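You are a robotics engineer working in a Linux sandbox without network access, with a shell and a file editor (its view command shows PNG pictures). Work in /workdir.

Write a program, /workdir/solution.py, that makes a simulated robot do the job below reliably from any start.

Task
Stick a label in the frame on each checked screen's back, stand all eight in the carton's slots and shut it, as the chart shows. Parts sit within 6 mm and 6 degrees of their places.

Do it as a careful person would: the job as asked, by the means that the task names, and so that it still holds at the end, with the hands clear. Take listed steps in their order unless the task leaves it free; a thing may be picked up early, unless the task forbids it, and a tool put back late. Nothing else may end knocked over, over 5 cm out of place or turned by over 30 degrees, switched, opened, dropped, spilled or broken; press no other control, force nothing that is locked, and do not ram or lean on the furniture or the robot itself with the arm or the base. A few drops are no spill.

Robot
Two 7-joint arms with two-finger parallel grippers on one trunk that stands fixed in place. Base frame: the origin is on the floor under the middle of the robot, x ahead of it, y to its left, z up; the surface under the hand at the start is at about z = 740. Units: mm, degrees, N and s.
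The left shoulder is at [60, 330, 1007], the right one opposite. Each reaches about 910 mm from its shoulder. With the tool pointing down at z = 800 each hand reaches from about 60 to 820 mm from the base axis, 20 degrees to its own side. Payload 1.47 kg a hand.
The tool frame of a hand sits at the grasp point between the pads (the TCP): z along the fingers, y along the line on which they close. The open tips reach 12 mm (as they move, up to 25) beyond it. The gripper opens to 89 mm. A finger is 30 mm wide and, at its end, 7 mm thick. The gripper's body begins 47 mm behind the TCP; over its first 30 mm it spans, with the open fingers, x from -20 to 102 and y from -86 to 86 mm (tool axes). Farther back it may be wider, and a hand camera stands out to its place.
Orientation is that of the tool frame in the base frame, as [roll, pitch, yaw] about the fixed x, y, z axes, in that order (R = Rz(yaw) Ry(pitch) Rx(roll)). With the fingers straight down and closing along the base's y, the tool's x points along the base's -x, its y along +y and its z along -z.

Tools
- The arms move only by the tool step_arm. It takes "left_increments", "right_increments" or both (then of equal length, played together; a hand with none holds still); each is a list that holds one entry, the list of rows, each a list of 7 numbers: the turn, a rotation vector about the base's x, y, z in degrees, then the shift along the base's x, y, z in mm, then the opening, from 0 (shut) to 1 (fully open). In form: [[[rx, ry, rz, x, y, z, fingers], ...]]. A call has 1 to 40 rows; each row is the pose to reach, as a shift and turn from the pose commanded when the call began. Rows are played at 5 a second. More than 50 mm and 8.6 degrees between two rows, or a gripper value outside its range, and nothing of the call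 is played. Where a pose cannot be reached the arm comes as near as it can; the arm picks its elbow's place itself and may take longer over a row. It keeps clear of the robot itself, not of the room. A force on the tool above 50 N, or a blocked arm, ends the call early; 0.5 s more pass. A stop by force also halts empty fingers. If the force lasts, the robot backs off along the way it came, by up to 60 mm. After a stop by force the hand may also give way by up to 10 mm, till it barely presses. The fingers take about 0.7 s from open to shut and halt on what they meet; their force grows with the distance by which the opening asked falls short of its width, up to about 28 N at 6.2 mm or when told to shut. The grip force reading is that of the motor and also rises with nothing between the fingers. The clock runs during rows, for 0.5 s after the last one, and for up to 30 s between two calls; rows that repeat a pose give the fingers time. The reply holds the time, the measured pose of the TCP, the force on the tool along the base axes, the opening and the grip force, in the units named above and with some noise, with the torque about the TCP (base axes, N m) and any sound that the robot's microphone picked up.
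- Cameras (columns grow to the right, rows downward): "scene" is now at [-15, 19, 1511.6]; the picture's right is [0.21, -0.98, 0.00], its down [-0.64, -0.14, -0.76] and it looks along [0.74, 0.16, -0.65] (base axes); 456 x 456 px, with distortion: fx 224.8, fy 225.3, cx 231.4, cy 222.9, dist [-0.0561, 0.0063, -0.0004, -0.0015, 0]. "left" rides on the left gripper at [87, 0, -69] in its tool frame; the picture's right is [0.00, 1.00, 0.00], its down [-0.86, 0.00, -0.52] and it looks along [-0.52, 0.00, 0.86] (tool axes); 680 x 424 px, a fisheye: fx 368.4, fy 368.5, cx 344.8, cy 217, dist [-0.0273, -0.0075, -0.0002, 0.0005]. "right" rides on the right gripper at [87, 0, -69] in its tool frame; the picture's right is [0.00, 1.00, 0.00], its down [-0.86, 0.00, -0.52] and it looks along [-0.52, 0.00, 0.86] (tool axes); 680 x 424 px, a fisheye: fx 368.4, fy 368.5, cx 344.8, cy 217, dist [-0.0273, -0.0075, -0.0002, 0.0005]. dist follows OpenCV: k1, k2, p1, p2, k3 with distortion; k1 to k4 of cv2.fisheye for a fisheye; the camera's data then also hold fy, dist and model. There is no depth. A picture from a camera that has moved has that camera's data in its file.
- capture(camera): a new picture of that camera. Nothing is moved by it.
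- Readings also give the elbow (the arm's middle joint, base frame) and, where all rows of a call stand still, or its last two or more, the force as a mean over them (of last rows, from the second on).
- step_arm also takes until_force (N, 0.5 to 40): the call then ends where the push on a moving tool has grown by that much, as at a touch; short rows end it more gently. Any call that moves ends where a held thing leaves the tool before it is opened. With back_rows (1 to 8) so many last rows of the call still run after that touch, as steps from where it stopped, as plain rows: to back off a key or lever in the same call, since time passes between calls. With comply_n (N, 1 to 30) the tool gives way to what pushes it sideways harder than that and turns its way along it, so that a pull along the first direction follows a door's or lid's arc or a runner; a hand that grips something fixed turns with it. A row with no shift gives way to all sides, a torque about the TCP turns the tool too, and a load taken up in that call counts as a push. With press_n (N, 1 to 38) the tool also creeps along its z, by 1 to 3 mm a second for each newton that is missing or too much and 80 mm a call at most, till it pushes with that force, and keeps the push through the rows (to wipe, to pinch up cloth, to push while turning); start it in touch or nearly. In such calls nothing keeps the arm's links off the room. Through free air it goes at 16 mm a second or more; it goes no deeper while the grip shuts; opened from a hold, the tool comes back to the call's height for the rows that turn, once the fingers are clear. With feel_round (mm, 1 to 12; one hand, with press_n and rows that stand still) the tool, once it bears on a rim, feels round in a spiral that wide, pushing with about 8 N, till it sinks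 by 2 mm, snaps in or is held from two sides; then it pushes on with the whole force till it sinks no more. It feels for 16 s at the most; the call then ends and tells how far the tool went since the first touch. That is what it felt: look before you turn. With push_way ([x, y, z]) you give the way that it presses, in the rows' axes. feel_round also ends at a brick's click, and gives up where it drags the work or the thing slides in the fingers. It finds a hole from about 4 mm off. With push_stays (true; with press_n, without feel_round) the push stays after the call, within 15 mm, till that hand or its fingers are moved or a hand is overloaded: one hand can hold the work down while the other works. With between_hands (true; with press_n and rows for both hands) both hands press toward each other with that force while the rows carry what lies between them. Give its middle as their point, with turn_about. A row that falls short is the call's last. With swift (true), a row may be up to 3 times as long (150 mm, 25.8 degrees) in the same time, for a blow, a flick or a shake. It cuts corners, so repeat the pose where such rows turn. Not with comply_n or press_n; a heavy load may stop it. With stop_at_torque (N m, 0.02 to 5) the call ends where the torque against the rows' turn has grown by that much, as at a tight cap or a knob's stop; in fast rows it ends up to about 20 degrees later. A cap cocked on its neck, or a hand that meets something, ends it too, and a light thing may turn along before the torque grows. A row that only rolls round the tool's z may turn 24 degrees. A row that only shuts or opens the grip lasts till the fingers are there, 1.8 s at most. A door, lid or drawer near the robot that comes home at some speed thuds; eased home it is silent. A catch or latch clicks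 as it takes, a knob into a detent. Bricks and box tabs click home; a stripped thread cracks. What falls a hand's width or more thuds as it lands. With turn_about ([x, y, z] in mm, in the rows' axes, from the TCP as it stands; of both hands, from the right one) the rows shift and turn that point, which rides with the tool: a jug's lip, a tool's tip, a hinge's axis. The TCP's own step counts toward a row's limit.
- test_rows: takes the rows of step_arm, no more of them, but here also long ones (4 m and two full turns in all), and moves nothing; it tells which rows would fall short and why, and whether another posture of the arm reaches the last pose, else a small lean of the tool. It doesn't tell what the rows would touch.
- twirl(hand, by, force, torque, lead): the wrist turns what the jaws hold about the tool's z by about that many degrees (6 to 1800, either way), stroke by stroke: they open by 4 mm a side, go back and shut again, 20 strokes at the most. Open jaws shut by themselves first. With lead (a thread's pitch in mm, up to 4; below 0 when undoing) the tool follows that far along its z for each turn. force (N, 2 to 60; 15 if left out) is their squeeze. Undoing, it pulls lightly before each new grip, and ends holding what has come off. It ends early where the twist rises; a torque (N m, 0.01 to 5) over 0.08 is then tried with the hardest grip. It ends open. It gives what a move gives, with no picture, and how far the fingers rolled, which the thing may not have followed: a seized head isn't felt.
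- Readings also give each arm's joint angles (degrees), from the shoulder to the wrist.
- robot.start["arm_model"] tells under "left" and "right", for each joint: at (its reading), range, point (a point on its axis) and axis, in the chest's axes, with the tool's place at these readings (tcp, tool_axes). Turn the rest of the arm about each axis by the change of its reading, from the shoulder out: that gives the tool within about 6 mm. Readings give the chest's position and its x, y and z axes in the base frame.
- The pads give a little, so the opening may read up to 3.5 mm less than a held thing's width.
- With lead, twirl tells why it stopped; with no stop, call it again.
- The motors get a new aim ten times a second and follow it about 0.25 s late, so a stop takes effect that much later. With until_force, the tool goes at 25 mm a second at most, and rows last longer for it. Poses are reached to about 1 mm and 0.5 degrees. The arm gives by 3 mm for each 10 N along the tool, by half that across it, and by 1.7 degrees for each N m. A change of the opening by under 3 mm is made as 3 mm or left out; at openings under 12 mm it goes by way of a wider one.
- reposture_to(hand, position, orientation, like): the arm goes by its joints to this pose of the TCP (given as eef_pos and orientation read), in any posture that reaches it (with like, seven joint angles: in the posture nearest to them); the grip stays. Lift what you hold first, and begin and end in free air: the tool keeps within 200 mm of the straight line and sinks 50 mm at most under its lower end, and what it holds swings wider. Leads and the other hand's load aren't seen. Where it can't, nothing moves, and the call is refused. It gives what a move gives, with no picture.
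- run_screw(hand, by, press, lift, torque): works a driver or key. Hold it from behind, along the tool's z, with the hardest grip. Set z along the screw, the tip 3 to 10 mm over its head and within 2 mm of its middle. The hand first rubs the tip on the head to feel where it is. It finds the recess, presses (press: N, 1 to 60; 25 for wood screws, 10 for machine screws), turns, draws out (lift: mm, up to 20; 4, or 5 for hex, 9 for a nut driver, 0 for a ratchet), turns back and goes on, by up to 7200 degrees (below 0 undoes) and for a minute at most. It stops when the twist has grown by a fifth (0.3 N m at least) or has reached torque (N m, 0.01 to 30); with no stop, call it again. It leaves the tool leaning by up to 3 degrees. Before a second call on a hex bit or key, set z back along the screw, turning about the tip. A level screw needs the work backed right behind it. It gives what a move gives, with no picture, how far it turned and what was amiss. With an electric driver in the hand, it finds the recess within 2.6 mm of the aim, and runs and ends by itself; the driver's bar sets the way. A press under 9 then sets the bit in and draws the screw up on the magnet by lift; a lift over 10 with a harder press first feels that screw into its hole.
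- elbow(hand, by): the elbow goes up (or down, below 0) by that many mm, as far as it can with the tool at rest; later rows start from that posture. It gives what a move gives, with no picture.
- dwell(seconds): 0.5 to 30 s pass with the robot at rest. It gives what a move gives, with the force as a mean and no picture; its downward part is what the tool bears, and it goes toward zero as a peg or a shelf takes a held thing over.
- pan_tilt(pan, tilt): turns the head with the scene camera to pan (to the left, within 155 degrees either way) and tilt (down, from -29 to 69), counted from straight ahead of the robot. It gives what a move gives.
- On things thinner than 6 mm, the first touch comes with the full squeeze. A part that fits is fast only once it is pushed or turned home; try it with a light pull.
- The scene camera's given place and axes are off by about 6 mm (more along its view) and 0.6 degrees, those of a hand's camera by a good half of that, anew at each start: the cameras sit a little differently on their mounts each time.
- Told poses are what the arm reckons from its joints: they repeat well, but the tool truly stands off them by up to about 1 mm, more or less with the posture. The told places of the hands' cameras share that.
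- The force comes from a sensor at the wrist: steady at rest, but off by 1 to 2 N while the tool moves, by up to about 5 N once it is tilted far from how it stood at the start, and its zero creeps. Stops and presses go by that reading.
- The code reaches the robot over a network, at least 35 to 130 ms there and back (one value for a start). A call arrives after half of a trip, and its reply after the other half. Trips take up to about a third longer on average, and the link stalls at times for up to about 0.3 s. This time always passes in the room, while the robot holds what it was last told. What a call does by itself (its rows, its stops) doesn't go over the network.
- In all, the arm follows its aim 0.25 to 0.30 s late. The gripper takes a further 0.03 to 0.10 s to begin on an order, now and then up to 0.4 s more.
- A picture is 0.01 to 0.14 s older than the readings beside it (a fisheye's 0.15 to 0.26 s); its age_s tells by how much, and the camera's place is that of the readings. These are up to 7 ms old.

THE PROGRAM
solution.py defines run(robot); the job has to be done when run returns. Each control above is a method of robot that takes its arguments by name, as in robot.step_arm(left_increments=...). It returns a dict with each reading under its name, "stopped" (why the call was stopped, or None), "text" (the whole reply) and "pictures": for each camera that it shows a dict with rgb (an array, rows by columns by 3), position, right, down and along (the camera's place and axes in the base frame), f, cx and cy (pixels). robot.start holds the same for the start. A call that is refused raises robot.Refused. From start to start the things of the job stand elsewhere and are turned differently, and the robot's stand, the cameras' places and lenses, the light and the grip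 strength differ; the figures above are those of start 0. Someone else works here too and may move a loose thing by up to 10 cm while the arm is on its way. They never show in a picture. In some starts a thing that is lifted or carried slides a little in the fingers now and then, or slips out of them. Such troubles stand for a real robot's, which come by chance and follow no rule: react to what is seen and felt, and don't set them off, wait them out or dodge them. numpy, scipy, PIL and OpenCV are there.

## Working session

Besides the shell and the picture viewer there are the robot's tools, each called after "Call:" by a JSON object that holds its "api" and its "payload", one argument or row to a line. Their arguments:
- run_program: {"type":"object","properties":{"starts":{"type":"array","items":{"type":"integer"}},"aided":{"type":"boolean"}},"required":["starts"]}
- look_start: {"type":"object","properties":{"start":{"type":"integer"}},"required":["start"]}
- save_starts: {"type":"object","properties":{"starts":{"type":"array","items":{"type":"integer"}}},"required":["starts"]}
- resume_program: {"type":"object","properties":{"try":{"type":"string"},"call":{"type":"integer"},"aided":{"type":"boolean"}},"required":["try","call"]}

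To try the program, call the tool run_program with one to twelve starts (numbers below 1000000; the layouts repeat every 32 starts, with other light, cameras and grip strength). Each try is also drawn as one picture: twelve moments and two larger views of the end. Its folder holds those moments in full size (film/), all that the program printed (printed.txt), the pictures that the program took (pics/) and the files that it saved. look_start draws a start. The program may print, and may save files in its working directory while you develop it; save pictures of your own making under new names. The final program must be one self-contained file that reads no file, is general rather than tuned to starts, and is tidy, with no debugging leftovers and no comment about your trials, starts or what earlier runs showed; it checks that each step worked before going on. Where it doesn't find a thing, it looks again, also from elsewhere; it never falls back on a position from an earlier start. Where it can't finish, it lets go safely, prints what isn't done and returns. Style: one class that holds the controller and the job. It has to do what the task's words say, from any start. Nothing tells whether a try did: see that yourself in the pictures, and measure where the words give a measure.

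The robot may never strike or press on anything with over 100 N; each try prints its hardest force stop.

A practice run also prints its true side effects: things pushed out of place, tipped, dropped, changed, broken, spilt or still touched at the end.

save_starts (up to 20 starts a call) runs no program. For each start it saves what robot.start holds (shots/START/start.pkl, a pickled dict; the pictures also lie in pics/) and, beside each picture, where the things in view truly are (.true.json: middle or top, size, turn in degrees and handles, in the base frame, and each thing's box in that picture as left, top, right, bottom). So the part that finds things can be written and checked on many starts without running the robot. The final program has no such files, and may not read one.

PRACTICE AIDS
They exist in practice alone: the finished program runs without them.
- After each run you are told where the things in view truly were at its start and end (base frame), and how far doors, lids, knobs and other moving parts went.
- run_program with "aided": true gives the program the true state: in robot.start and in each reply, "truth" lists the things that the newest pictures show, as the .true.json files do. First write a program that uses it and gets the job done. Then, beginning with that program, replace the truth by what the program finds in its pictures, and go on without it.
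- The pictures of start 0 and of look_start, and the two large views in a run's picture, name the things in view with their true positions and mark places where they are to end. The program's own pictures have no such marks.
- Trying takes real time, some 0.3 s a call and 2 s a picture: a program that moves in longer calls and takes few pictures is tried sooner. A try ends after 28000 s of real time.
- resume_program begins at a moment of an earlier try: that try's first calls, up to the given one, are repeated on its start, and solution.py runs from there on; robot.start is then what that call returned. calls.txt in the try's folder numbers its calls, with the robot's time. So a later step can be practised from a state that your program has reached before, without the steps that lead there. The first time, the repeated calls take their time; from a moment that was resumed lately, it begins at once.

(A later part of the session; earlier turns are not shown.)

```bash
cd /workdir; sed -n 1,520p solution.py
```

```text
"""Label eight screens, stand them in the carton's slots and shut the carton.

The left hand takes each screen from the rack and holds it back up, while the right hand lays a label
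from the dispenser into its frame; the screen then goes back into the rack. When all are labelled,
the left hand lowers them into the slots one by one. At the end both hands fold the dust flaps in and
shut the lid. Each thing is found by fitting a model of its edges to a picture, and each step is
checked by sight or touch.

Poses are 4 x 4 transforms, in the base frame unless told otherwise. Units: mm, degrees and N.
"""
import itertools

import cv2
import numpy as np
from scipy.spatial.transform import Rotation

X, Y, Z = np.eye(3)
inv = np.linalg.inv


# ---------------------------------------------------------------------- geometry

def vec(*a):
    return np.array(a, float)


def sin(deg):
    return np.sin(np.radians(deg))


def cos(deg):
    return np.cos(np.radians(deg))


def turn(axis, deg=1.0):
    """Rotation matrix for deg degrees about axis."""
    return Rotation.from_rotvec(np.asarray(axis, float) * deg, degrees=True).as_matrix()


def turn_between(a, b):
    """Rotation vector (degrees, outer axes) that takes orientation a to b."""
    return Rotation.from_matrix(b @ a.T).as_rotvec(degrees=True)


def pose(at=(0, 0, 0), axes=np.eye(3)):
    """Homogeneous transform from a place and a rotation matrix."""
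    m = np.eye(4)
    m[:3, :3], m[:3, 3] = axes, at
    return m


def apply(m, points):
    return np.asarray(points, float) @ m[:3, :3].T + m[:3, 3]


def axes_of(z, x):
    """Orientation with the given z axis and its x axis as near as can be to x."""
    z = vec(*z) / np.linalg.norm(z)
    x = vec(*x) - z * (vec(*x) @ z)
    x /= np.linalg.norm(x)
    return np.column_stack([x, np.cross(z, x), z])


def yaw_of(m):
    return np.degrees(np.arctan2(m[1, 0], m[0, 0]))


def flat(m):
    """The part of a transform that lies in its xy plane."""
    return pose((m[0, 3], m[1, 3], 0), turn(Z, yaw_of(m)))


def distance(a, b):
    """How far two poses are apart, in mm and in degrees."""
    return np.linalg.norm((a - b)[:3, 3]), np.linalg.norm(turn_between(a[:3, :3], b[:3, :3]))


def grid(xs, ys, zs):
    return np.stack(np.meshgrid(xs, ys, zs, indexing='ij'), -1).astype(float)


def pitched(deg):
    """Tool pointing ahead and deg degrees down, fingers one above the other, camera on the left."""
    return axes_of((cos(deg), 0, -sin(deg)), Y)


# ---------------------------------------------------------------------- pictures

def project(cam, points):
    """Pixels at which base-frame points show in a picture."""
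    c = apply(inv(cam['pose']), points)
    k = cam['dist']
    if cam['model'] == 'fisheye':
        r = np.hypot(c[..., 0], c[..., 1]) + 1e-9
        t = np.arctan2(r, c[..., 2])
        s = t * (1 + k[0] * t**2 + k[1] * t**4 + k[2] * t**6 + k[3] * t**8) / r
    else:
        depth = np.maximum(c[..., 2], 1e-3)
        r2 = np.minimum((c[..., 0]**2 + c[..., 1]**2) / depth**2, 4)
        s = (1 + k[0] * r2 + k[1] * r2**2) / depth
    return np.stack([cam['cx'] + cam['f'] * c[..., 0] * s, cam['cy'] + cam['fy'] * c[..., 1] * s], -1)


def sample(image, uv):
    """Interpolated values of an image; NaN outside it."""
    pixels = uv.reshape(-1, 2).astype(np.float32)
    pad = np.zeros((-len(pixels) % 1000, 2), np.float32)
    values = cv2.remap(image, np.r_[pixels, pad].reshape(-1, 1000, 2), None, cv2.INTER_LINEAR, borderValue=np.nan)
    return values.ravel()[:len(pixels)].reshape(uv.shape[:-1])


def channel(cam, weights=(1, 1, 1)):
    """A lightly smoothed mix of the picture's colours."""
    mix = cam['rgb'].astype(np.float32) @ np.float32(weights) / np.sum(weights)
    return cv2.GaussianBlur(mix.astype(np.float32), (0, 0), 0.7)


def tint(cam, points, one, other):
    """How much one colour outweighs another at base-frame points, from -1 to 1."""
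    a, b = channel(cam, one), channel(cam, other)
    return sample((a - b) / (a + b + 10), project(cam, points))


def in_picture(cam, model, where):
    """Pixels of a model's points, and the unit normals toward the brighter side."""
    point, along, bright = model[:, 0], model[:, 1], model[:, 2]
    uv = project(cam, apply(where, point))
    tangent = project(cam, apply(where, point + 0.2 * along)) - uv
    normal = tangent[:, ::-1] * (1, -1) / (np.linalg.norm(tangent, axis=1, keepdims=True) + 1e-9)
    side = project(cam, apply(where, point + 0.2 * bright)) - uv
    return uv, normal * np.sign(np.sum(normal * side, 1, keepdims=True))


def scan(cam, image, model, where, shifts, gap=2.0):
    """How well the model's edges match the picture, for each shift in the model's axes."""
    _, normal = in_picture(cam, model, where)
    uv = project(cam, apply(where, model[None, :, 0] + shifts[:, None]))
    light, dark = sample(image, uv + gap * normal), sample(image, uv - gap * normal)
    return np.nan_to_num(np.clip((light - dark) / (light + dark + 10) / 0.08, -1, 1)).mean(1)


def search(cam, image, model, where, span, step=1.0, yaws=(0,)):
    """The best matching pose on a grid of shifts (within span) and turns about the model's z."""
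    shifts = grid(*[np.arange(-s, s + step / 2, step) for s in span]).reshape(-1, 3)
    best = (-2, where)
    for yaw in yaws:
        turned = where @ pose(axes=turn(Z, yaw))
        score = scan(cam, image, model, turned, shifts)
        if score.max() > best[0]:
            best = score.max(), turned @ pose(shifts[score.argmax()])
    return best[1]


def nearest_edges(image, uv, normal, reach):
    """Along each normal, the offset in pixels of the steepest rise within reach, and its worth from 0 to 1."""
    offsets = np.arange(-reach - 1, reach + 1.01, 0.5)
    line = uv[:, None] + normal[:, None] * offsets[:, None]
    aside = normal[:, None, ::-1] * (1, -1)
    profile = sum(sample(image, line + k * aside) for k in (-1.2, 0, 1.2)) / 3
    seen = np.isfinite(profile).all(1)
    profile = np.nan_to_num(profile)
    rise = (profile[:, 2:] - profile[:, :-2]) / (profile.mean(1, keepdims=True) + 10)
    k = 1 + (rise * np.exp(-(offsets[1:-1] / (2 * reach))**2))[:, 1:-1].argmax(1)
    before, peak, after = (rise[np.arange(len(k)), k + d] for d in (-1, 0, 1))
    between = 0.25 * np.clip((before - after) / np.minimum(before - 2 * peak + after, -1e-6), -2, 2)
    return offsets[k + 1] + between, seen * np.clip(peak / 0.04 - 0.5, 0, 1)


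def fit(cam, image, model, where, spread, reach=5.0):
    """Refine a model's pose on the edges in a picture.

    spread tells how far each of the three shifts and three turns may be off. Returns the
    pose, and the share of the model's points that lie on an edge.
    """
    spread = vec(*spread)
    x = np.zeros(6)

    def placed(x):
        return where @ pose(x[:3] * spread[:3], turn(x[3:] * spread[3:]))

    for r in (reach, reach, 3, 3, 2, 2):
        uv, normal = in_picture(cam, model, placed(x))
        miss, worth = nearest_edges(image, uv, normal, r)
        nudged = [project(cam, apply(placed(x + 0.01 * d), model[:, 0])) - uv for d in np.eye(6)]
        slope = np.sum(np.stack(nudged, 1) * normal[:, None], 2) / 0.01
        dx = np.zeros(6)
        for scale in (r, r / 2, r / 4, 0.5):
            weight = worth / (1 + ((miss - slope @ dx) / scale)**2)**2
            dx = np.linalg.solve(slope.T @ (slope * weight[:, None]) + np.eye(6), slope.T @ (weight * miss) - x)
        x += dx
    return placed(x), np.mean((worth > 0.5) & (np.abs(miss - slope @ dx) < 1))


def pattern(cam, points):
    """The print on a grid of points (rows, columns), free of shading along the rows."""
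    shades = np.log(np.nan_to_num(sample(channel(cam), project(cam, points))) + 10)
    shades -= shades.mean(-2, keepdims=True)
    return shades / (shades.std((-2, -1), keepdims=True) + 0.005)


def match(cam, points, wanted, where, span, yaw):
    """Find a flat pattern near a pose. Returns its pose and the correlation."""
    wanted = wanted / wanted.std()
    for step, across, yaws in ((1.0, span, np.arange(-yaw, yaw + 1, 3)), (0.25, 1, np.arange(-2.5, 2.6, 0.5))):
        line = np.arange(-across, across + step / 2, step)
        shifts = grid(line, line, [0]).reshape(-1, 3)
        best = (-2, where)
        for angle in yaws:
            turned = where @ pose(axes=turn(Z, angle))
            score = (pattern(cam, apply(turned, points + shifts[:, None, None])) * wanted).mean((1, 2))
            if score.max() > best[0]:
                best = score.max(), turned @ pose(shifts[score.argmax()])
        where = best[1]
    return where, best[0]


# ---------------------------------------------------------------------- models of the things

def edge(a, b, bright, step=2.0):
    """Model of a straight edge: rows of (point, direction, way to its brighter side)."""
    a, b = vec(*a), vec(*b)
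    length = np.linalg.norm(b - a)
    n = max(2, round(length / step))
    return np.array([(a + (b - a) * (i + 0.5) / n, (b - a) / length, bright) for i in range(n)], float)


def rectangle(x, y, half_x, half_y, inside=1, step=2.0, trim=1.5):
    """Edges of a rectangle in the plane z = 0 that is brighter (1) or darker (-1) than its ground."""
    a, b = half_x - trim, half_y - trim
    return np.concatenate(
        [edge((x + s * half_x, y - b, 0), (x + s * half_x, y + b, 0), -s * inside * X, step) for s in (1, -1)]
        + [edge((x - a, y + s * half_y, 0), (x + a, y + s * half_y, 0), -s * inside * Y, step) for s in (1, -1)])


def moved(model, m):
    """An edge model carried along by a transform."""
    out = model @ m[:3, :3].T
    out[:, 0] += m[:3, 3]
    return out


def finger_model(width):
    """Outline of the wide open fingers as the hand's own camera sees them (tool frame)."""
    parts = []
    for s in (1, -1):
        inner, outer = s * width / 2, s * (width / 2 + 7.5)
        parts += [edge((15, inner + 2.2 * s, 12), (15, outer - 0.8 * s, 12), Z, 0.4),
                  edge((15, outer, 11), (15, outer, 2), s * Y, 0.8),
                  edge((12, inner, 12), (-12, inner, 12), -s * Y),
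                  edge((-15, inner, 9), (-15, inner, -18), -s * Y, 2.5)]
    return np.concatenate(parts)


def carton_model():
    """Tops of the teeth between the slots, and the inner edges of the rim."""
    teeth = [moved(rectangle(15 * k, 60 * s, 2, 10, step=3, trim=0.8), pose((0, 0, -39)))
             for k in range(-3, 4) for s in (1, -1)]
    sides = [edge((-60, 85.4 * s, -2), (60, 85.4 * s, -2), s * Y, 3) for s in (1, -1)]
    return np.concatenate(teeth + sides + [edge((-69, -75, -2), (-69, 80, -2), -X)])


# The robot.
HANDS = ('left', 'right')
WIDE = 88.8                             # full opening
TIP = 22.8                              # shut fingertips beyond the TCP
TOUCH = 1.2                             # least force that tells of a contact
LEFT_SHOULDER = vec(60, 330, 1007)
DOWN = axes_of(-Z, -X)
DOWN_ACROSS = axes_of(-Z, -Y)           # fingers closing along x, camera on the right
POSTURE_RACK = (10, 10, -10, 120, 0, 60, -95)
POSTURE_DISPENSER = (95, -65, -70, 150, -110, 60, 0)
POSTURE_LABELLING = (130, -45, -70, 140, -90, 65, 10)
LABELLING_AT = pose((430, -68, 930))    # where a screen is held, back up, between the hands
OVERLOOK = LABELLING_AT @ pose((-10, 8, 105), pitched(45))

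# The bench. Where to search for each fixture, from the middle of the blue mat.
BENCH_HEIGHT = 740
RACK_NEAR, DISPENSER_NEAR, CARTON_NEAR = (98, 280, 43), (75, -290, 75.5), (144, 0, 84)
COUNT = 8
RACK_PITCH, LABEL_PITCH, SLOT_PITCH = 30, 32, 15
SEAT = -43                              # middle of a seated screen, from the carton's hinges
HOVER = 90                              # height above its seat from which a screen is lowered
FRONT_WALL, FLAP_HINGE, LID_HINGE = -67.5, 87, vec(68, 0, 1)

# A screen's frame lies in the middle of its back: x away from the notch, y to its top edge.
STANDING = pose((-1.5, 0, 0), axes_of(-X, -Y))
FRAME = pose((0, 8.2, 0))
LABELLING_GRIP = pose((38, TIP - 2.5, -1.5), axes_of(-Y, X))    # a finger along the frame's far line
PACKING_TIPS = vec(40, 24.5, -1.5)      # shallow, so as to stay clear of the next screen in the carton
LIFTED = pose(160 * Z)                  # clear of the rack and the flaps, even if the screen hangs low
HALF_WAY = LABELLING_AT @ pose((20, 220, 25), turn(Z, 45) @ STANDING[:3, :3])
# A label's frame lies in its middle: x along its length, z out of its print.
LABEL_DEPTH = 6.8
LABEL_CREEP = vec(2, 1, 0)              # a label moves on as it is laid flat
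LABEL_IN_HAND = pose((0, 0, TIP - LABEL_DEPTH + 20), axes_of(Y, Z))

RED, GREEN, BLUE, ALL = (1, 0, 0), (0, 1, 0), (0, 0, 1), (1, 1, 1)
MAT = rectangle(0, 0, 49, 159, step=12, trim=20)
LABEL = rectangle(0, 0, 20, 11)
LABEL_ROW = np.concatenate([moved(LABEL[::2], pose((0, LABEL_PITCH * (k - 3.5), 0))) for k in range(COUNT)])
PRINT = np.stack(np.meshgrid(np.arange(-6, 19.1, 0.5), np.arange(-10, 10.1), [0]), -1)[:, :, 0]
ALIKE = 0.75                            # least correlation of two views of the same print
PLATE = rectangle(0, 0, 77.5, 34, step=3)
SCREEN = np.concatenate([PLATE, rectangle(19, -16, 47, 6, -1, 4), rectangle(0, 8.2, 21.5, 12.7),
                         rectangle(0, 8.2, 22.7, 13.9, -1)])
PLATE_TOP = np.concatenate([edge((-74, 34, 0), (74, 34, 0), -Y, 4), edge((77.5, 32, 0), (77.5, 5, 0), -X),
                            edge((-77.5, 32, 0), (-77.5, 8, 0), X)])
SCREEN_TOP = np.concatenate([PLATE_TOP, edge((-74, 37.5, -2.1), (74, 37.5, -2.1), Y, 4)])
RACK_ROW = np.concatenate([moved(SCREEN_TOP[SCREEN_TOP[:, 0, 1] > 18][::2],
                                 pose((RACK_PITCH * (k - 3.5), 0, 0)) @ STANDING) for k in range(COUNT)])
CARTON = carton_model()


class Packer:
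    """Labels the screens, stands them in the carton and shuts it."""

    def __init__(self, robot):
        self.robot = robot
        self.state = robot.start
        self.aim = {hand: self.tool(hand) for hand in HANDS}
        self.opening = {hand: WIDE for hand in HANDS}
        self.mount = {hand: np.eye(4) for hand in HANDS}    # corrections of the cameras' places
        self.mat = self.rack = self.dispenser = self.carton = None
        self.held = None                                    # the held screen in the left tool's frame
        self.as_gripped = None                              # the same, at the moment it was taken
        self.screen_home = None                             # where that screen stood in the rack
        self.label_home = None                              # where the held label lay on the dispenser
        self.label_print = None
        self.creeps = [LABEL_CREEP]                         # how far labels came to lie from the aim
        self.grip_errors = [vec(0, 0, 0)]                   # how far they sat from the usual grip
        self.sight_errors = [vec(0, 0, 0)]                  # how far off the right camera saw screens
        self.crooked = []
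        self.labelled = self.packed = 0
        self.folded = self.shut = False

    # ------------------------------------------------------------------ readings and motion

    def tool(self, hand):
        axes = Rotation.from_euler('xyz', self.state[hand + '_orientation'], degrees=True).as_matrix()
        return pose(self.state[hand + '_eef_pos'], axes)

    def width(self, hand):
        return self.state[hand + '_width']

    def force(self, hand):
        return vec(*self.state.get(hand + '_mean force', self.state[hand + '_wrist_force']))

    def lost(self):
        """What has gone from a hand that should hold it, or None."""
        if self.held is not None and self.width('left') < 1.5:
            self.held = None
            return 'the screen slipped out of the fingers'
        if self.label_home is not None and self.width('right') < 0.15:
            self.label_home = None
            return 'the label slipped out of the fingers'
        return None

    def look(self, camera):
        """A new picture, with the corrected pose of its camera."""
        cam = dict(self.robot.capture(camera=camera)['pictures'][camera])
        cam['pose'] = pose(cam['position'], np.column_stack([cam['right'], cam['down'], cam['along']]))
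        if camera in HANDS:
            tool = self.tool(camera)
            cam['pose'] = tool @ self.mount[camera] @ inv(tool) @ cam['pose']
        return cam

    def rows(self, hand, way, mm, deg):
        """(pose, opening) rows along a way of poses, openings and (pose, opening) pairs."""
        rows, here, opening = [], self.aim[hand], self.opening[hand]
        for stop in way:
            goal, opening = stop if isinstance(stop, tuple) else (stop, opening) if np.ndim(stop) else (here, stop)
            shift, swing = goal[:3, 3] - here[:3, 3], turn_between(here[:3, :3], goal[:3, :3])
            n = max(1, int(np.ceil(max(np.linalg.norm(shift) / mm, np.linalg.norm(swing) / deg))))
            rows += [(pose(here[:3, 3] + shift * k / n, turn(swing, k / n) @ here[:3, :3]), opening)
                     for k in range(1, n + 1)]
            here = goal
        return rows

    def play(self, plan, options):
        """One call of step_arm, with each hand's rows. Returns why it was stopped, or None."""
        calls = {}
        for hand, rows in plan.items():
            origin = self.aim[hand]
            calls[hand + '_increments'] = [[
                [*turn_between(origin[:3, :3], m[:3, :3]).tolist(), *(m - origin)[:3, 3].tolist(), gap / WIDE]
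                for m, gap in rows]]
        self.state = self.robot.step_arm(**calls, **options)
        stopped = self.state['stopped']
        for hand, rows in plan.items():
            self.aim[hand], self.opening[hand] = rows[-1]
            shift, swing = distance(self.aim[hand], self.tool(hand))
            if shift > 8 or swing > 4:
                stopped = stopped or f'the {hand} arm fell short'
        if stopped:
            self.aim.update({hand: self.tool(hand) for hand in plan})
        return stopped

    def tighten(self):
        """Shut the fingers again on a load that has begun to slip. Returns what is lost, or None."""
        loads = zip(HANDS, (self.held, self.label_home))
        plan = {hand: [(self.aim[hand], 0)] * 3 for hand, load in loads if load is not None}
        if plan:
            self.play(plan, {})
        return self.lost()

    def move(self, left=(), right=(), mm=40, deg=8, rest=0, exact=False, **options):
        """Send the hands along their ways. Returns why they were stopped, or None.

        With exact, the way starts from the measured pose, which takes out the arm's standing error.
        """
        ways = {hand: way for hand, way in zip(HANDS, (left, right)) if len(way)}
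        if exact:
            self.aim.update({hand: self.tool(hand) for hand in ways})
        plan = {hand: self.rows(hand, way, mm, deg) for hand, way in ways.items()}
        length = max(map(len, plan.values())) + rest
        plan = {hand: rows + rows[-1:] * (length - len(rows)) for hand, rows in plan.items()}
        for _ in range(8):
            stopped = self.play({hand: rows[:40] for hand, rows in plan.items()}, options)
            slipping = 'left the tool' in str(stopped)
            lost = self.lost() or (slipping and self.tighten())
            if lost or (stopped and not slipping):
                return lost or stopped
            if slipping:
                # The fingers still hold their load: go on from where the hands stand.
                done = int(np.argmin(sum(vec(*(sum(distance(m, self.aim[hand])) for m, _ in rows[:40]))
                                         for hand, rows in plan.items())))
                plan = {hand: self.rows(hand, rows[done:done + 1], mm, deg) + rows[done + 1:]
                        for hand, rows in plan.items()}
                length = max(map(len, plan.values()))
                plan = {hand: rows + rows[-1:] * (length - len(rows)) for hand, rows in plan.items()}
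            elif length <= 40:
                return None
            else:
                plan, length = {hand: rows[40:] for hand, rows in plan.items()}, length - 40
        return stopped

    def go(self, **ways):
        """A move through free air, which has to arrive."""
        stopped = self.move(**ways)
        if stopped:
            raise RuntimeError(stopped)

    def raise_hand(self, hand, by, mm=15):
        self.go(**{hand: [pose(by * Z) @ self.aim[hand]]}, mm=mm)

    def reposture(self, hand, goal, like):
        """Take a hand to a pose by its joints, in the posture nearest to like."""
        angles = Rotation.from_matrix(goal[:3, :3]).as_euler('xyz', degrees=True)
        for _ in range(8):
            try:
                self.state = self.robot.reposture_to(hand=hand, position=goal[:3, 3].tolist(),
                                                     orientation=angles.tolist(), like=list(like))
            except self.robot.Refused:
                stopped = f'the {hand} arm finds no way'
                self.go(**{hand: [pose((goal - self.aim[hand])[:3, 3] / 2 + 30 * Z) @ self.aim[hand]]})
                continue
            self.aim[hand] = self.tool(hand)
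            stopped = self.lost() or self.state['stopped']
            if not stopped and distance(goal, self.aim[hand])[0] < 8:
                return
            if 'left the tool' not in str(stopped):
                break
            lost = self.tighten()
            if lost:
                raise RuntimeError(lost)
        raise RuntimeError(stopped or f'the {hand} arm fell short')

    def push(self, hand, way, force, most, steps=(0.5, 1.5), further=0):
        """From rest in free air, push on along way till that force. Returns the force reached.

        It goes most mm at the most, and so many further once it bears on something.
        """
        free, start = self.force(hand) @ way, self.aim[hand]
        depth, load, limit = 0, 0, most
        while depth < limit and load < 0.85 * force:
            depth = min(limit, depth + np.clip((force - load) / 3, *steps))
            self.go(**{hand: [pose(depth * way) @ start]}, mm=2, rest=3)
            load = free - self.force(hand) @ way
            limit = most + further * (load > TOUCH)
        return load

    # ------------------------------------------------------------------ finding the fixtures

    @staticmethod
    def mat_in(cam, near, span, step, yaws):
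        """The pose of the blue mat in a picture, or None."""
        red, blue = channel(cam, RED), channel(cam, BLUE)
        image = 255 * blue / (red + blue + 10)
        mat, share = fit(cam, image, MAT, search(cam, image, MAT, near, span, step, yaws), (10, 10, 0, 0, 0, 4))
        return mat if share > 0.55 else None

    def find_mat(self):
        """Find the blue mat on the bench, which tells where to look for all else."""
        for camera, head in (('scene', None), ('left', None), ('right', None),
                             ('scene', (0, 50)), ('scene', (35, 45)), ('scene', (-35, 45))):
            if head:
                self.robot.pan_tilt(pan=head[0], tilt=head[1])
            self.mat = self.mat_in(self.look(camera), pose((450, 0, BENCH_HEIGHT)), (240, 400, 0), 8, range(-30, 31, 5))
            if self.mat is not None:
                return
        raise RuntimeError('the blue mat is not to be seen')

    def survey(self, hand, near, model, colours):
        """Set a hand's camera right by its own fingers, then find a row of things with it."""
        inward = -np.sign(near[1])
        for view, span in (((-110, 60 * inward, 240), 12), ((-130, 100 * inward, 270), 12), ((-80, 0, 240), 60)):
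            self.go(**{hand: [(self.mat @ pose(near) @ pose(view, DOWN), WIDE)]}, rest=2)
            self.mount[hand] = np.eye(4)
            cam, tool, fingers = self.look(hand), self.tool(hand), finger_model(self.width(hand))
            image = channel(cam)
            seen, share = fit(cam, image, fingers, search(cam, image, fingers, tool, (10, 8, 12)),
                                (4, 4, 4, 0.4, 0.4, 0.4))
            if share < 0.8:
                continue
            self.mount[hand] = inv(seen) @ tool
            cam['pose'] = tool @ inv(seen) @ cam['pose']
            mat = self.mat_in(cam, self.mat, (30, 30, 0), 2, (-2, 0, 2))
            if mat is not None:
                self.mat = mat
            image = channel(cam, colours)
```

Call:
{"api": "run_program", "payload": {
  "starts": [21,22,23,24,25,26]
}}

```text
start 21: the program ran to its end; ended at 1275 s after 779 calls; force stops 0; side effects: none; picture: runs/117_start21/film.png
truly, at the start (base frame, mm): checked screen middle [505.0, 280.0, 783.0], turned 0.0 degrees; stock label middle [587.0, -178.0, 815.0], turned -90.0 degrees; checked screen middle [535.0, 280.0, 783.0], turned 0.0 degrees; stock label middle [587.0, -210.0, 815.0], turned -90.0 degrees; checked screen middle [565.0, 280.0, 783.0], turned 0.0 degrees; stock label middle [587.0, -242.0, 815.0], turned -90.0 degrees; checked screen middle [595.0, 280.0, 783.0], turned 0.0 degrees; stock label middle [587.0, -274.0, 815.0], turned -90.0 degrees; checked screen middle [625.0, 280.0, 783.0], turned 0.0 degrees; stock label middle [587.0, -306.0, 815.0], turned -90.0 degrees; checked screen middle [655.0, 280.0, 783.0], turned 0.0 degrees; stock label middle [587.0, -338.0, 815.0], turned -90.0 degrees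; checked screen middle [685.0, 280.0, 783.0], turned 0.0 degrees; stock label middle [587.0, -370.0, 815.0], turned -90.0 degrees; checked screen middle [715.0, 280.0, 783.0], turned 0.0 degrees; stock label middle [587.0, -402.0, 815.0], turned -90.0 degrees
truly, at the end (base frame, mm): checked screen middle [710.0, -2.0, 781.0], turned 33.0 degrees; stock label middle [604.0, -1.0, 789.0], turned 90.0 degrees; checked screen middle [696.0, -1.0, 781.0], turned 33.0 degrees; stock label middle [618.0, -2.0, 789.0], turned 90.0 degrees; checked screen middle [681.0, 0.0, 781.0], turned 33.0 degrees; checked screen middle [665.0, -1.0, 781.0], turned 33.0 degrees; stock label middle [649.0, -2.0, 790.0], turned 87.0 degrees; checked screen middle [650.0, -1.0, 781.0], turned 33.0 degrees; checked screen middle [635.0, 0.0, 781.0], turned 33.0 degrees; checked screen middle [620.0, -1.0, 781.0], turned 32.0 degrees; checked screen middle [606.0, -1.0, 781.0], turned 32.0 degrees; slotted screen carton left dust flap middle [655.0, 66.0, 824.0], turned to 1.0 degrees (shut 0.0, open 150.0); slotted screen carton lid middle [657.0, 0.0, 826.0], turned to -0.0 degrees (shut 0.0, open 175.0); slotted screen carton tuck flap middle [590.0, 0.0, 815.0], turned to 4.5 degrees (shut 4.0, open 90.0); slotted screen carton right dust flap middle [655.0, -66.0, 824.0], turned to 1.0 degrees (shut 0.0, open 150.0); slotted screen carton middle [656.0, 0.0, 781.0], turned -90.0 degrees
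truly, parts that move: slotted screen carton left dust flap turns from 0 (shut) to 150 (open) degrees: 1 at the start, 1 to 1 on the way, 1 at the end; slotted screen carton lid turns from 0 (shut) to 175 (open) degrees: -0 at the start, -0 to -0 on the way, -0 at the end; slotted screen carton tuck flap turns from 4 (shut) to 90 (open) degrees: 4.5 at the start, 4.5 to 4.5 on the way, 4.5 at the end; slotted screen carton right dust flap turns from 0 (shut) to 150 (open) degrees: 1 at the start, 1 to 1 on the way, 1 at the end
All eight screens are labelled and packed, and the carton is shut.

start 22: the program ran to its end; ended at 1592 s after 930 calls; force stops 0; side effects: none; picture: runs/117_start22/film.png
truly, at the start (base frame, mm): checked screen middle [455.0, 330.0, 783.0], turned 0.0 degrees; stock label middle [537.0, -128.0, 815.0], turned -90.0 degrees; checked screen middle [485.0, 330.0, 783.0], turned 0.0 degrees; stock label middle [537.0, -160.0, 815.0], turned -90.0 degrees; checked screen middle [515.0, 330.0, 783.0], turned 0.0 degrees; stock label middle [537.0, -192.0, 815.0], turned -90.0 degrees; checked screen middle [545.0, 330.0, 783.0], turned 0.0 degrees; stock label middle [537.0, -224.0, 815.0], turned -90.0 degrees; checked screen middle [575.0, 330.0, 783.0], turned 0.0 degrees; stock label middle [537.0, -256.0, 815.0], turned -90.0 degrees; checked screen middle [605.0, 330.0, 783.0], turned 0.0 degrees; stock label middle [537.0, -288.0, 815.0], turned -90.0 degrees; checked screen middle [635.0, 330.0, 783.0], turned 0.0 degrees; stock label middle [537.0, -320.0, 815.0], turned -90.0 degrees; checked screen middle [665.0, 330.0, 783.0], turned 0.0 degrees; stock label middle [537.0, -352.0, 815.0], turned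 -90.0 degrees
truly, at the end (base frame, mm): checked screen middle [660.0, 49.0, 781.0], turned 1.0 degrees; stock label middle [553.0, 51.0, 790.0], turned -123.0 degrees; checked screen middle [645.0, 50.0, 781.0], turned 1.0 degrees; stock label middle [568.0, 49.0, 790.0], turned -90.0 degrees; checked screen middle [630.0, 49.0, 781.0], turned 1.0 degrees; stock label middle [583.0, 51.0, 790.0], turned 88.0 degrees; checked screen middle [615.0, 49.0, 781.0], turned 1.0 degrees; stock label middle [598.0, 50.0, 790.0], turned -89.0 degrees; checked screen middle [600.0, 50.0, 781.0], turned 1.0 degrees; stock label middle [613.0, 49.0, 790.0], turned -94.0 degrees; checked screen middle [585.0, 50.0, 781.0], turned 1.0 degrees; checked screen middle [570.0, 49.0, 781.0], turned 1.0 degrees; checked screen middle [555.0, 49.0, 781.0], turned 1.0 degrees; slotted screen carton left dust flap middle [605.0, 116.0, 824.0], turned to 1.0 degrees (shut 0.0, open 150.0); slotted screen carton tuck flap middle [540.0, 50.0, 815.0], turned to 4.5 degrees (shut 4.0, open 90.0); slotted screen carton lid middle [607.0, 50.0, 826.0], turned to -0.0 degrees (shut 0.0, open 175.0)
truly, parts that move: slotted screen carton left dust flap turns from 0 (shut) to 150 (open) degrees: 1 at the start, 1 to 1 on the way, 1 at the end; slotted screen carton tuck flap turns from 4 (shut) to 90 (open) degrees: 4.5 at the start, 4.5 to 4.5 on the way, 4.5 at the end; slotted screen carton lid turns from 0 (shut) to 175 (open) degrees: -0 at the start, -0 to -0 on the way, -0 at the end
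All eight screens are labelled and packed, and the carton is shut.

start 23: the program ran to its end; ended at 1250 s after 762 calls; force stops 0; side effects: none; picture: runs/117_start23/film.png
truly, at the start (base frame, mm): checked screen middle [455.0, 280.0, 783.0], turned 0.0 degrees; stock label middle [537.0, -178.0, 815.0], turned -90.0 degrees; checked screen middle [485.0, 280.0, 783.0], turned 0.0 degrees; stock label middle [537.0, -210.0, 815.0], turned -90.0 degrees; checked screen middle [515.0, 280.0, 783.0], turned 0.0 degrees; stock label middle [537.0, -242.0, 815.0], turned -90.0 degrees; checked screen middle [545.0, 280.0, 783.0], turned 0.0 degrees; stock label middle [537.0, -274.0, 815.0], turned -90.0 degrees; checked screen middle [575.0, 280.0, 783.0], turned 0.0 degrees; stock label middle [537.0, -306.0, 815.0], turned -90.0 degrees; checked screen middle [605.0, 280.0, 783.0], turned 0.0 degrees; stock label middle [537.0, -338.0, 815.0], turned -90.0 degrees; checked screen middle [635.0, 280.0, 783.0], turned 0.0 degrees; stock label middle [537.0, -370.0, 815.0], turned -90.0 degrees; checked screen middle [665.0, 280.0, 783.0], turned 0.0 degrees; stock label middle [537.0, -402.0, 815.0], turned -90.0 degrees
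truly, at the end (base frame, mm): checked screen middle [660.0, -2.0, 781.0], turned 3.0 degrees; stock label middle [554.0, -1.0, 788.0], turned 90.0 degrees; checked screen middle [645.0, 0.0, 781.0], turned 3.0 degrees; stock label middle [568.0, 0.0, 789.0], turned 90.0 degrees; checked screen middle [630.0, -1.0, 781.0], turned 3.0 degrees; stock label middle [583.0, 1.0, 790.0], turned -90.0 degrees; checked screen middle [615.0, -1.0, 781.0], turned 3.0 degrees; stock label middle [598.0, -1.0, 789.0], turned 90.0 degrees; checked screen middle [600.0, -1.0, 781.0], turned 3.0 degrees; stock label middle [613.0, -1.0, 789.0], turned 90.0 degrees; checked screen middle [585.0, 0.0, 781.0], turned 3.0 degrees; checked screen middle [570.0, 0.0, 781.0], turned 3.0 degrees; checked screen middle [556.0, 0.0, 781.0], turned 3.0 degrees; slotted screen carton left dust flap middle [605.0, 66.0, 824.0], turned to 1.0 degrees (shut 0.0, open 150.0); slotted screen carton tuck flap middle [540.0, 0.0, 815.0], turned to 4.5 degrees (shut 4.0, open 90.0); slotted screen carton lid middle [607.0, 0.0, 826.0], turned to -0.0 degrees (shut 0.0, open 175.0)
truly, parts that move: slotted screen carton left dust flap turns from 0 (shut) to 150 (open) degrees: 1 at the start, 1 to 1 on the way, 1 at the end; slotted screen carton tuck flap turns from 4 (shut) to 90 (open) degrees: 4.5 at the start, 4.5 to 4.5 on the way, 4.5 at the end; slotted screen carton lid turns from 0 (shut) to 175 (open) degrees: -0 at the start, -0 to -0 on the way, -0 at the end
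All eight screens are labelled and packed, and the carton is shut.

start 24: the program ran to its end; ended at 1254 s after 769 calls; force stops 0; side effects: none; picture: runs/117_start24/film.png
truly, at the start (base frame, mm): checked screen middle [355.0, 330.0, 783.0], turned 0.0 degrees; stock label middle [437.0, -128.0, 815.0], turned -90.0 degrees; checked screen middle [385.0, 330.0, 783.0], turned 0.0 degrees; stock label middle [437.0, -160.0, 815.0], turned -90.0 degrees; checked screen middle [415.0, 330.0, 783.0], turned 0.0 degrees; stock label middle [437.0, -192.0, 815.0], turned -90.0 degrees; checked screen middle [445.0, 330.0, 783.0], turned 0.0 degrees; stock label middle [437.0, -224.0, 815.0], turned -90.0 degrees; checked screen middle [475.0, 330.0, 783.0], turned 0.0 degrees; stock label middle [437.0, -256.0, 815.0], turned -90.0 degrees; checked screen middle [505.0, 330.0, 783.0], turned 0.0 degrees; stock label middle [437.0, -288.0, 815.0], turned -90.0 degrees; checked screen middle [535.0, 330.0, 783.0], turned 0.0 degrees; stock label middle [437.0, -320.0, 815.0], turned -90.0 degrees; checked screen middle [565.0, 330.0, 783.0], turned 0.0 degrees; stock label middle [437.0, -352.0, 815.0], turned -90.0 degrees
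truly, at the end (base frame, mm): checked screen middle [560.0, 49.0, 781.0], turned 2.0 degrees; stock label middle [454.0, 50.0, 790.0], turned 64.0 degrees; checked screen middle [545.0, 49.0, 781.0], turned 2.0 degrees; stock label middle [470.0, 49.0, 789.0], turned -172.0 degrees; checked screen middle [530.0, 50.0, 781.0], turned 2.0 degrees; checked screen middle [515.0, 50.0, 781.0], turned 2.0 degrees; stock label middle [498.0, 50.0, 789.0], turned 90.0 degrees; checked screen middle [500.0, 50.0, 781.0], turned 4.0 degrees; stock label middle [513.0, 50.0, 789.0], turned -93.0 degrees; checked screen middle [485.0, 49.0, 781.0], turned 3.0 degrees; checked screen middle [471.0, 50.0, 781.0], turned -180.0 degrees; checked screen middle [456.0, 50.0, 781.0], turned 2.0 degrees; slotted screen carton left dust flap middle [505.0, 116.0, 824.0], turned to 1.0 degrees (shut 0.0, open 150.0); slotted screen carton lid middle [507.0, 50.0, 826.0], turned to -0.0 degrees (shut 0.0, open 175.0); slotted screen carton tuck flap middle [440.0, 50.0, 815.0], turned to 4.5 degrees (shut 4.0, open 90.0); slotted screen carton right dust flap middle [505.0, -16.0, 824.0], turned to 1.0 degrees (shut 0.0, open 150.0)
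truly, parts that move: slotted screen carton left dust flap turns from 0 (shut) to 150 (open) degrees: 1 at the start, 1 to 1 on the way, 1 at the end; slotted screen carton lid turns from 0 (shut) to 175 (open) degrees: -0 at the start, -0 to -0 on the way, -0 at the end; slotted screen carton tuck flap turns from 4 (shut) to 90 (open) degrees: 4.5 at the start, 4.5 to 4.5 on the way, 4.5 at the end; slotted screen carton right dust flap turns from 0 (shut) to 150 (open) degrees: 1 at the start, 1 to 1 on the way, 1 at the end
All eight screens are labelled and packed, and the carton is shut.

start 25: the program ran to its end; ended at 1276 s after 754 calls; force stops 0; side effects: none; picture: runs/117_start25/film.png
truly, at the start (base frame, mm): checked screen middle [405.0, 430.0, 783.0], turned 0.0 degrees; stock label middle [487.0, -28.0, 815.0], turned -90.0 degrees; checked screen middle [435.0, 430.0, 783.0], turned 0.0 degrees; stock label middle [487.0, -60.0, 815.0], turned -90.0 degrees; checked screen middle [465.0, 430.0, 783.0], turned 0.0 degrees; stock label middle [487.0, -92.0, 815.0], turned -90.0 degrees; checked screen middle [495.0, 430.0, 783.0], turned 0.0 degrees; stock label middle [487.0, -124.0, 815.0], turned -90.0 degrees; checked screen middle [525.0, 430.0, 783.0], turned 0.0 degrees; stock label middle [487.0, -156.0, 815.0], turned -90.0 degrees; checked screen middle [555.0, 430.0, 783.0], turned 0.0 degrees; stock label middle [487.0, -188.0, 815.0], turned -90.0 degrees; checked screen middle [585.0, 430.0, 783.0], turned 0.0 degrees; stock label middle [487.0, -220.0, 815.0], turned -90.0 degrees; checked screen middle [615.0, 430.0, 783.0], turned 0.0 degrees; stock label middle [487.0, -252.0, 815.0], turned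 -90.0 degrees
truly, at the end (base frame, mm): checked screen middle [610.0, 149.0, 781.0], turned 0.0 degrees; stock label middle [504.0, 151.0, 789.0], turned 98.0 degrees; checked screen middle [595.0, 149.0, 781.0], turned 0.0 degrees; stock label middle [518.0, 148.0, 788.0], turned 89.0 degrees; checked screen middle [580.0, 149.0, 781.0], turned 0.0 degrees; stock label middle [533.0, 149.0, 788.0], turned 90.0 degrees; checked screen middle [565.0, 150.0, 781.0], turned 0.0 degrees; stock label middle [548.0, 150.0, 790.0], turned 90.0 degrees; checked screen middle [550.0, 151.0, 781.0], turned 0.0 degrees; stock label middle [563.0, 151.0, 789.0], turned 90.0 degrees; checked screen middle [535.0, 150.0, 781.0], turned 0.0 degrees; checked screen middle [520.0, 149.0, 781.0], turned 0.0 degrees; checked screen middle [505.0, 150.0, 781.0], turned 0.0 degrees; slotted screen carton left dust flap middle [555.0, 216.0, 824.0], turned to 1.0 degrees (shut 0.0, open 150.0); slotted screen carton tuck flap middle [490.0, 150.0, 815.0], turned to 4.5 degrees (shut 4.0, open 90.0); slotted screen carton lid middle [557.0, 150.0, 826.0], turned to -0.0 degrees (shut 0.0, open 175.0)
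truly, parts that move: slotted screen carton left dust flap turns from 0 (shut) to 150 (open) degrees: 1 at the start, 1 to 1 on the way, 1 at the end; slotted screen carton tuck flap turns from 4 (shut) to 90 (open) degrees: 4.5 at the start, 4.5 to 4.5 on the way, 4.5 at the end; slotted screen carton lid turns from 0 (shut) to 175 (open) degrees: -0 at the start, -0 to -0 on the way, -0 at the end
All eight screens are labelled and packed, and the carton is shut.

start 26: the program ran to its end; ended at 1389 s after 840 calls; force stops 0; side effects: none; picture: runs/117_start26/film.png
truly, at the start (base frame, mm): checked screen middle [405.0, 230.0, 783.0], turned 0.0 degrees; stock label middle [487.0, -228.0, 815.0], turned -90.0 degrees; checked screen middle [435.0, 230.0, 783.0], turned 0.0 degrees; stock label middle [487.0, -260.0, 815.0], turned -90.0 degrees; checked screen middle [465.0, 230.0, 783.0], turned 0.0 degrees; stock label middle [487.0, -292.0, 815.0], turned -90.0 degrees; checked screen middle [495.0, 230.0, 783.0], turned 0.0 degrees; stock label middle [487.0, -324.0, 815.0], turned -90.0 degrees; checked screen middle [525.0, 230.0, 783.0], turned 0.0 degrees; stock label middle [487.0, -356.0, 815.0], turned -90.0 degrees; checked screen middle [555.0, 230.0, 783.0], turned 0.0 degrees; stock label middle [487.0, -388.0, 815.0], turned -90.0 degrees; checked screen middle [585.0, 230.0, 783.0], turned 0.0 degrees; stock label middle [487.0, -420.0, 815.0], turned -90.0 degrees; checked screen middle [615.0, 230.0, 783.0], turned 0.0 degrees; stock label middle [487.0, -452.0, 815.0], turned -90.0 degrees
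truly, at the end (base frame, mm): checked screen middle [610.0, -51.0, 781.0], turned 2.0 degrees; stock label middle [504.0, -50.0, 790.0], turned 89.0 degrees; checked screen middle [595.0, -51.0, 781.0], turned 2.0 degrees; stock label middle [518.0, -50.0, 791.0], turned -88.0 degrees; checked screen middle [580.0, -50.0, 781.0], turned 3.0 degrees; stock label middle [533.0, -51.0, 790.0], turned 100.0 degrees; checked screen middle [565.0, -49.0, 781.0], turned 3.0 degrees; stock label middle [549.0, -50.0, 788.0], turned 90.0 degrees; checked screen middle [550.0, -50.0, 781.0], turned 2.0 degrees; checked screen middle [535.0, -50.0, 781.0], turned 2.0 degrees; checked screen middle [520.0, -50.0, 781.0], turned 2.0 degrees; checked screen middle [506.0, -50.0, 781.0], turned 2.0 degrees; slotted screen carton left dust flap middle [555.0, 17.0, 824.0], turned to 1.0 degrees (shut 0.0, open 150.0); slotted screen carton lid middle [558.0, -49.0, 826.0], turned to -0.0 degrees (shut 0.0, open 175.0); slotted screen carton tuck flap middle [490.0, -49.0, 815.0], turned to 4.5 degrees (shut 4.0, open 90.0); slotted screen carton right dust flap middle [555.0, -115.0, 824.0], turned to 1.0 degrees (shut 0.0, open 150.0)
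truly, parts that move: slotted screen carton left dust flap turns from 0 (shut) to 150 (open) degrees: 1 at the start, 1 to 1 on the way, 1 at the end; slotted screen carton lid turns from 0 (shut) to 175 (open) degrees: -0 at the start, -0 to -0 on the way, -0 at the end; slotted screen carton tuck flap turns from 4 (shut) to 90 (open) degrees: 4.5 at the start, 4.5 to 4.5 on the way, 4.5 at the end; slotted screen carton right dust flap turns from 0 (shut) to 150 (open) degrees: 1 at the start, 1 to 1 on the way, 1 at the end
All eight screens are labelled and packed, and the carton is shut.
```

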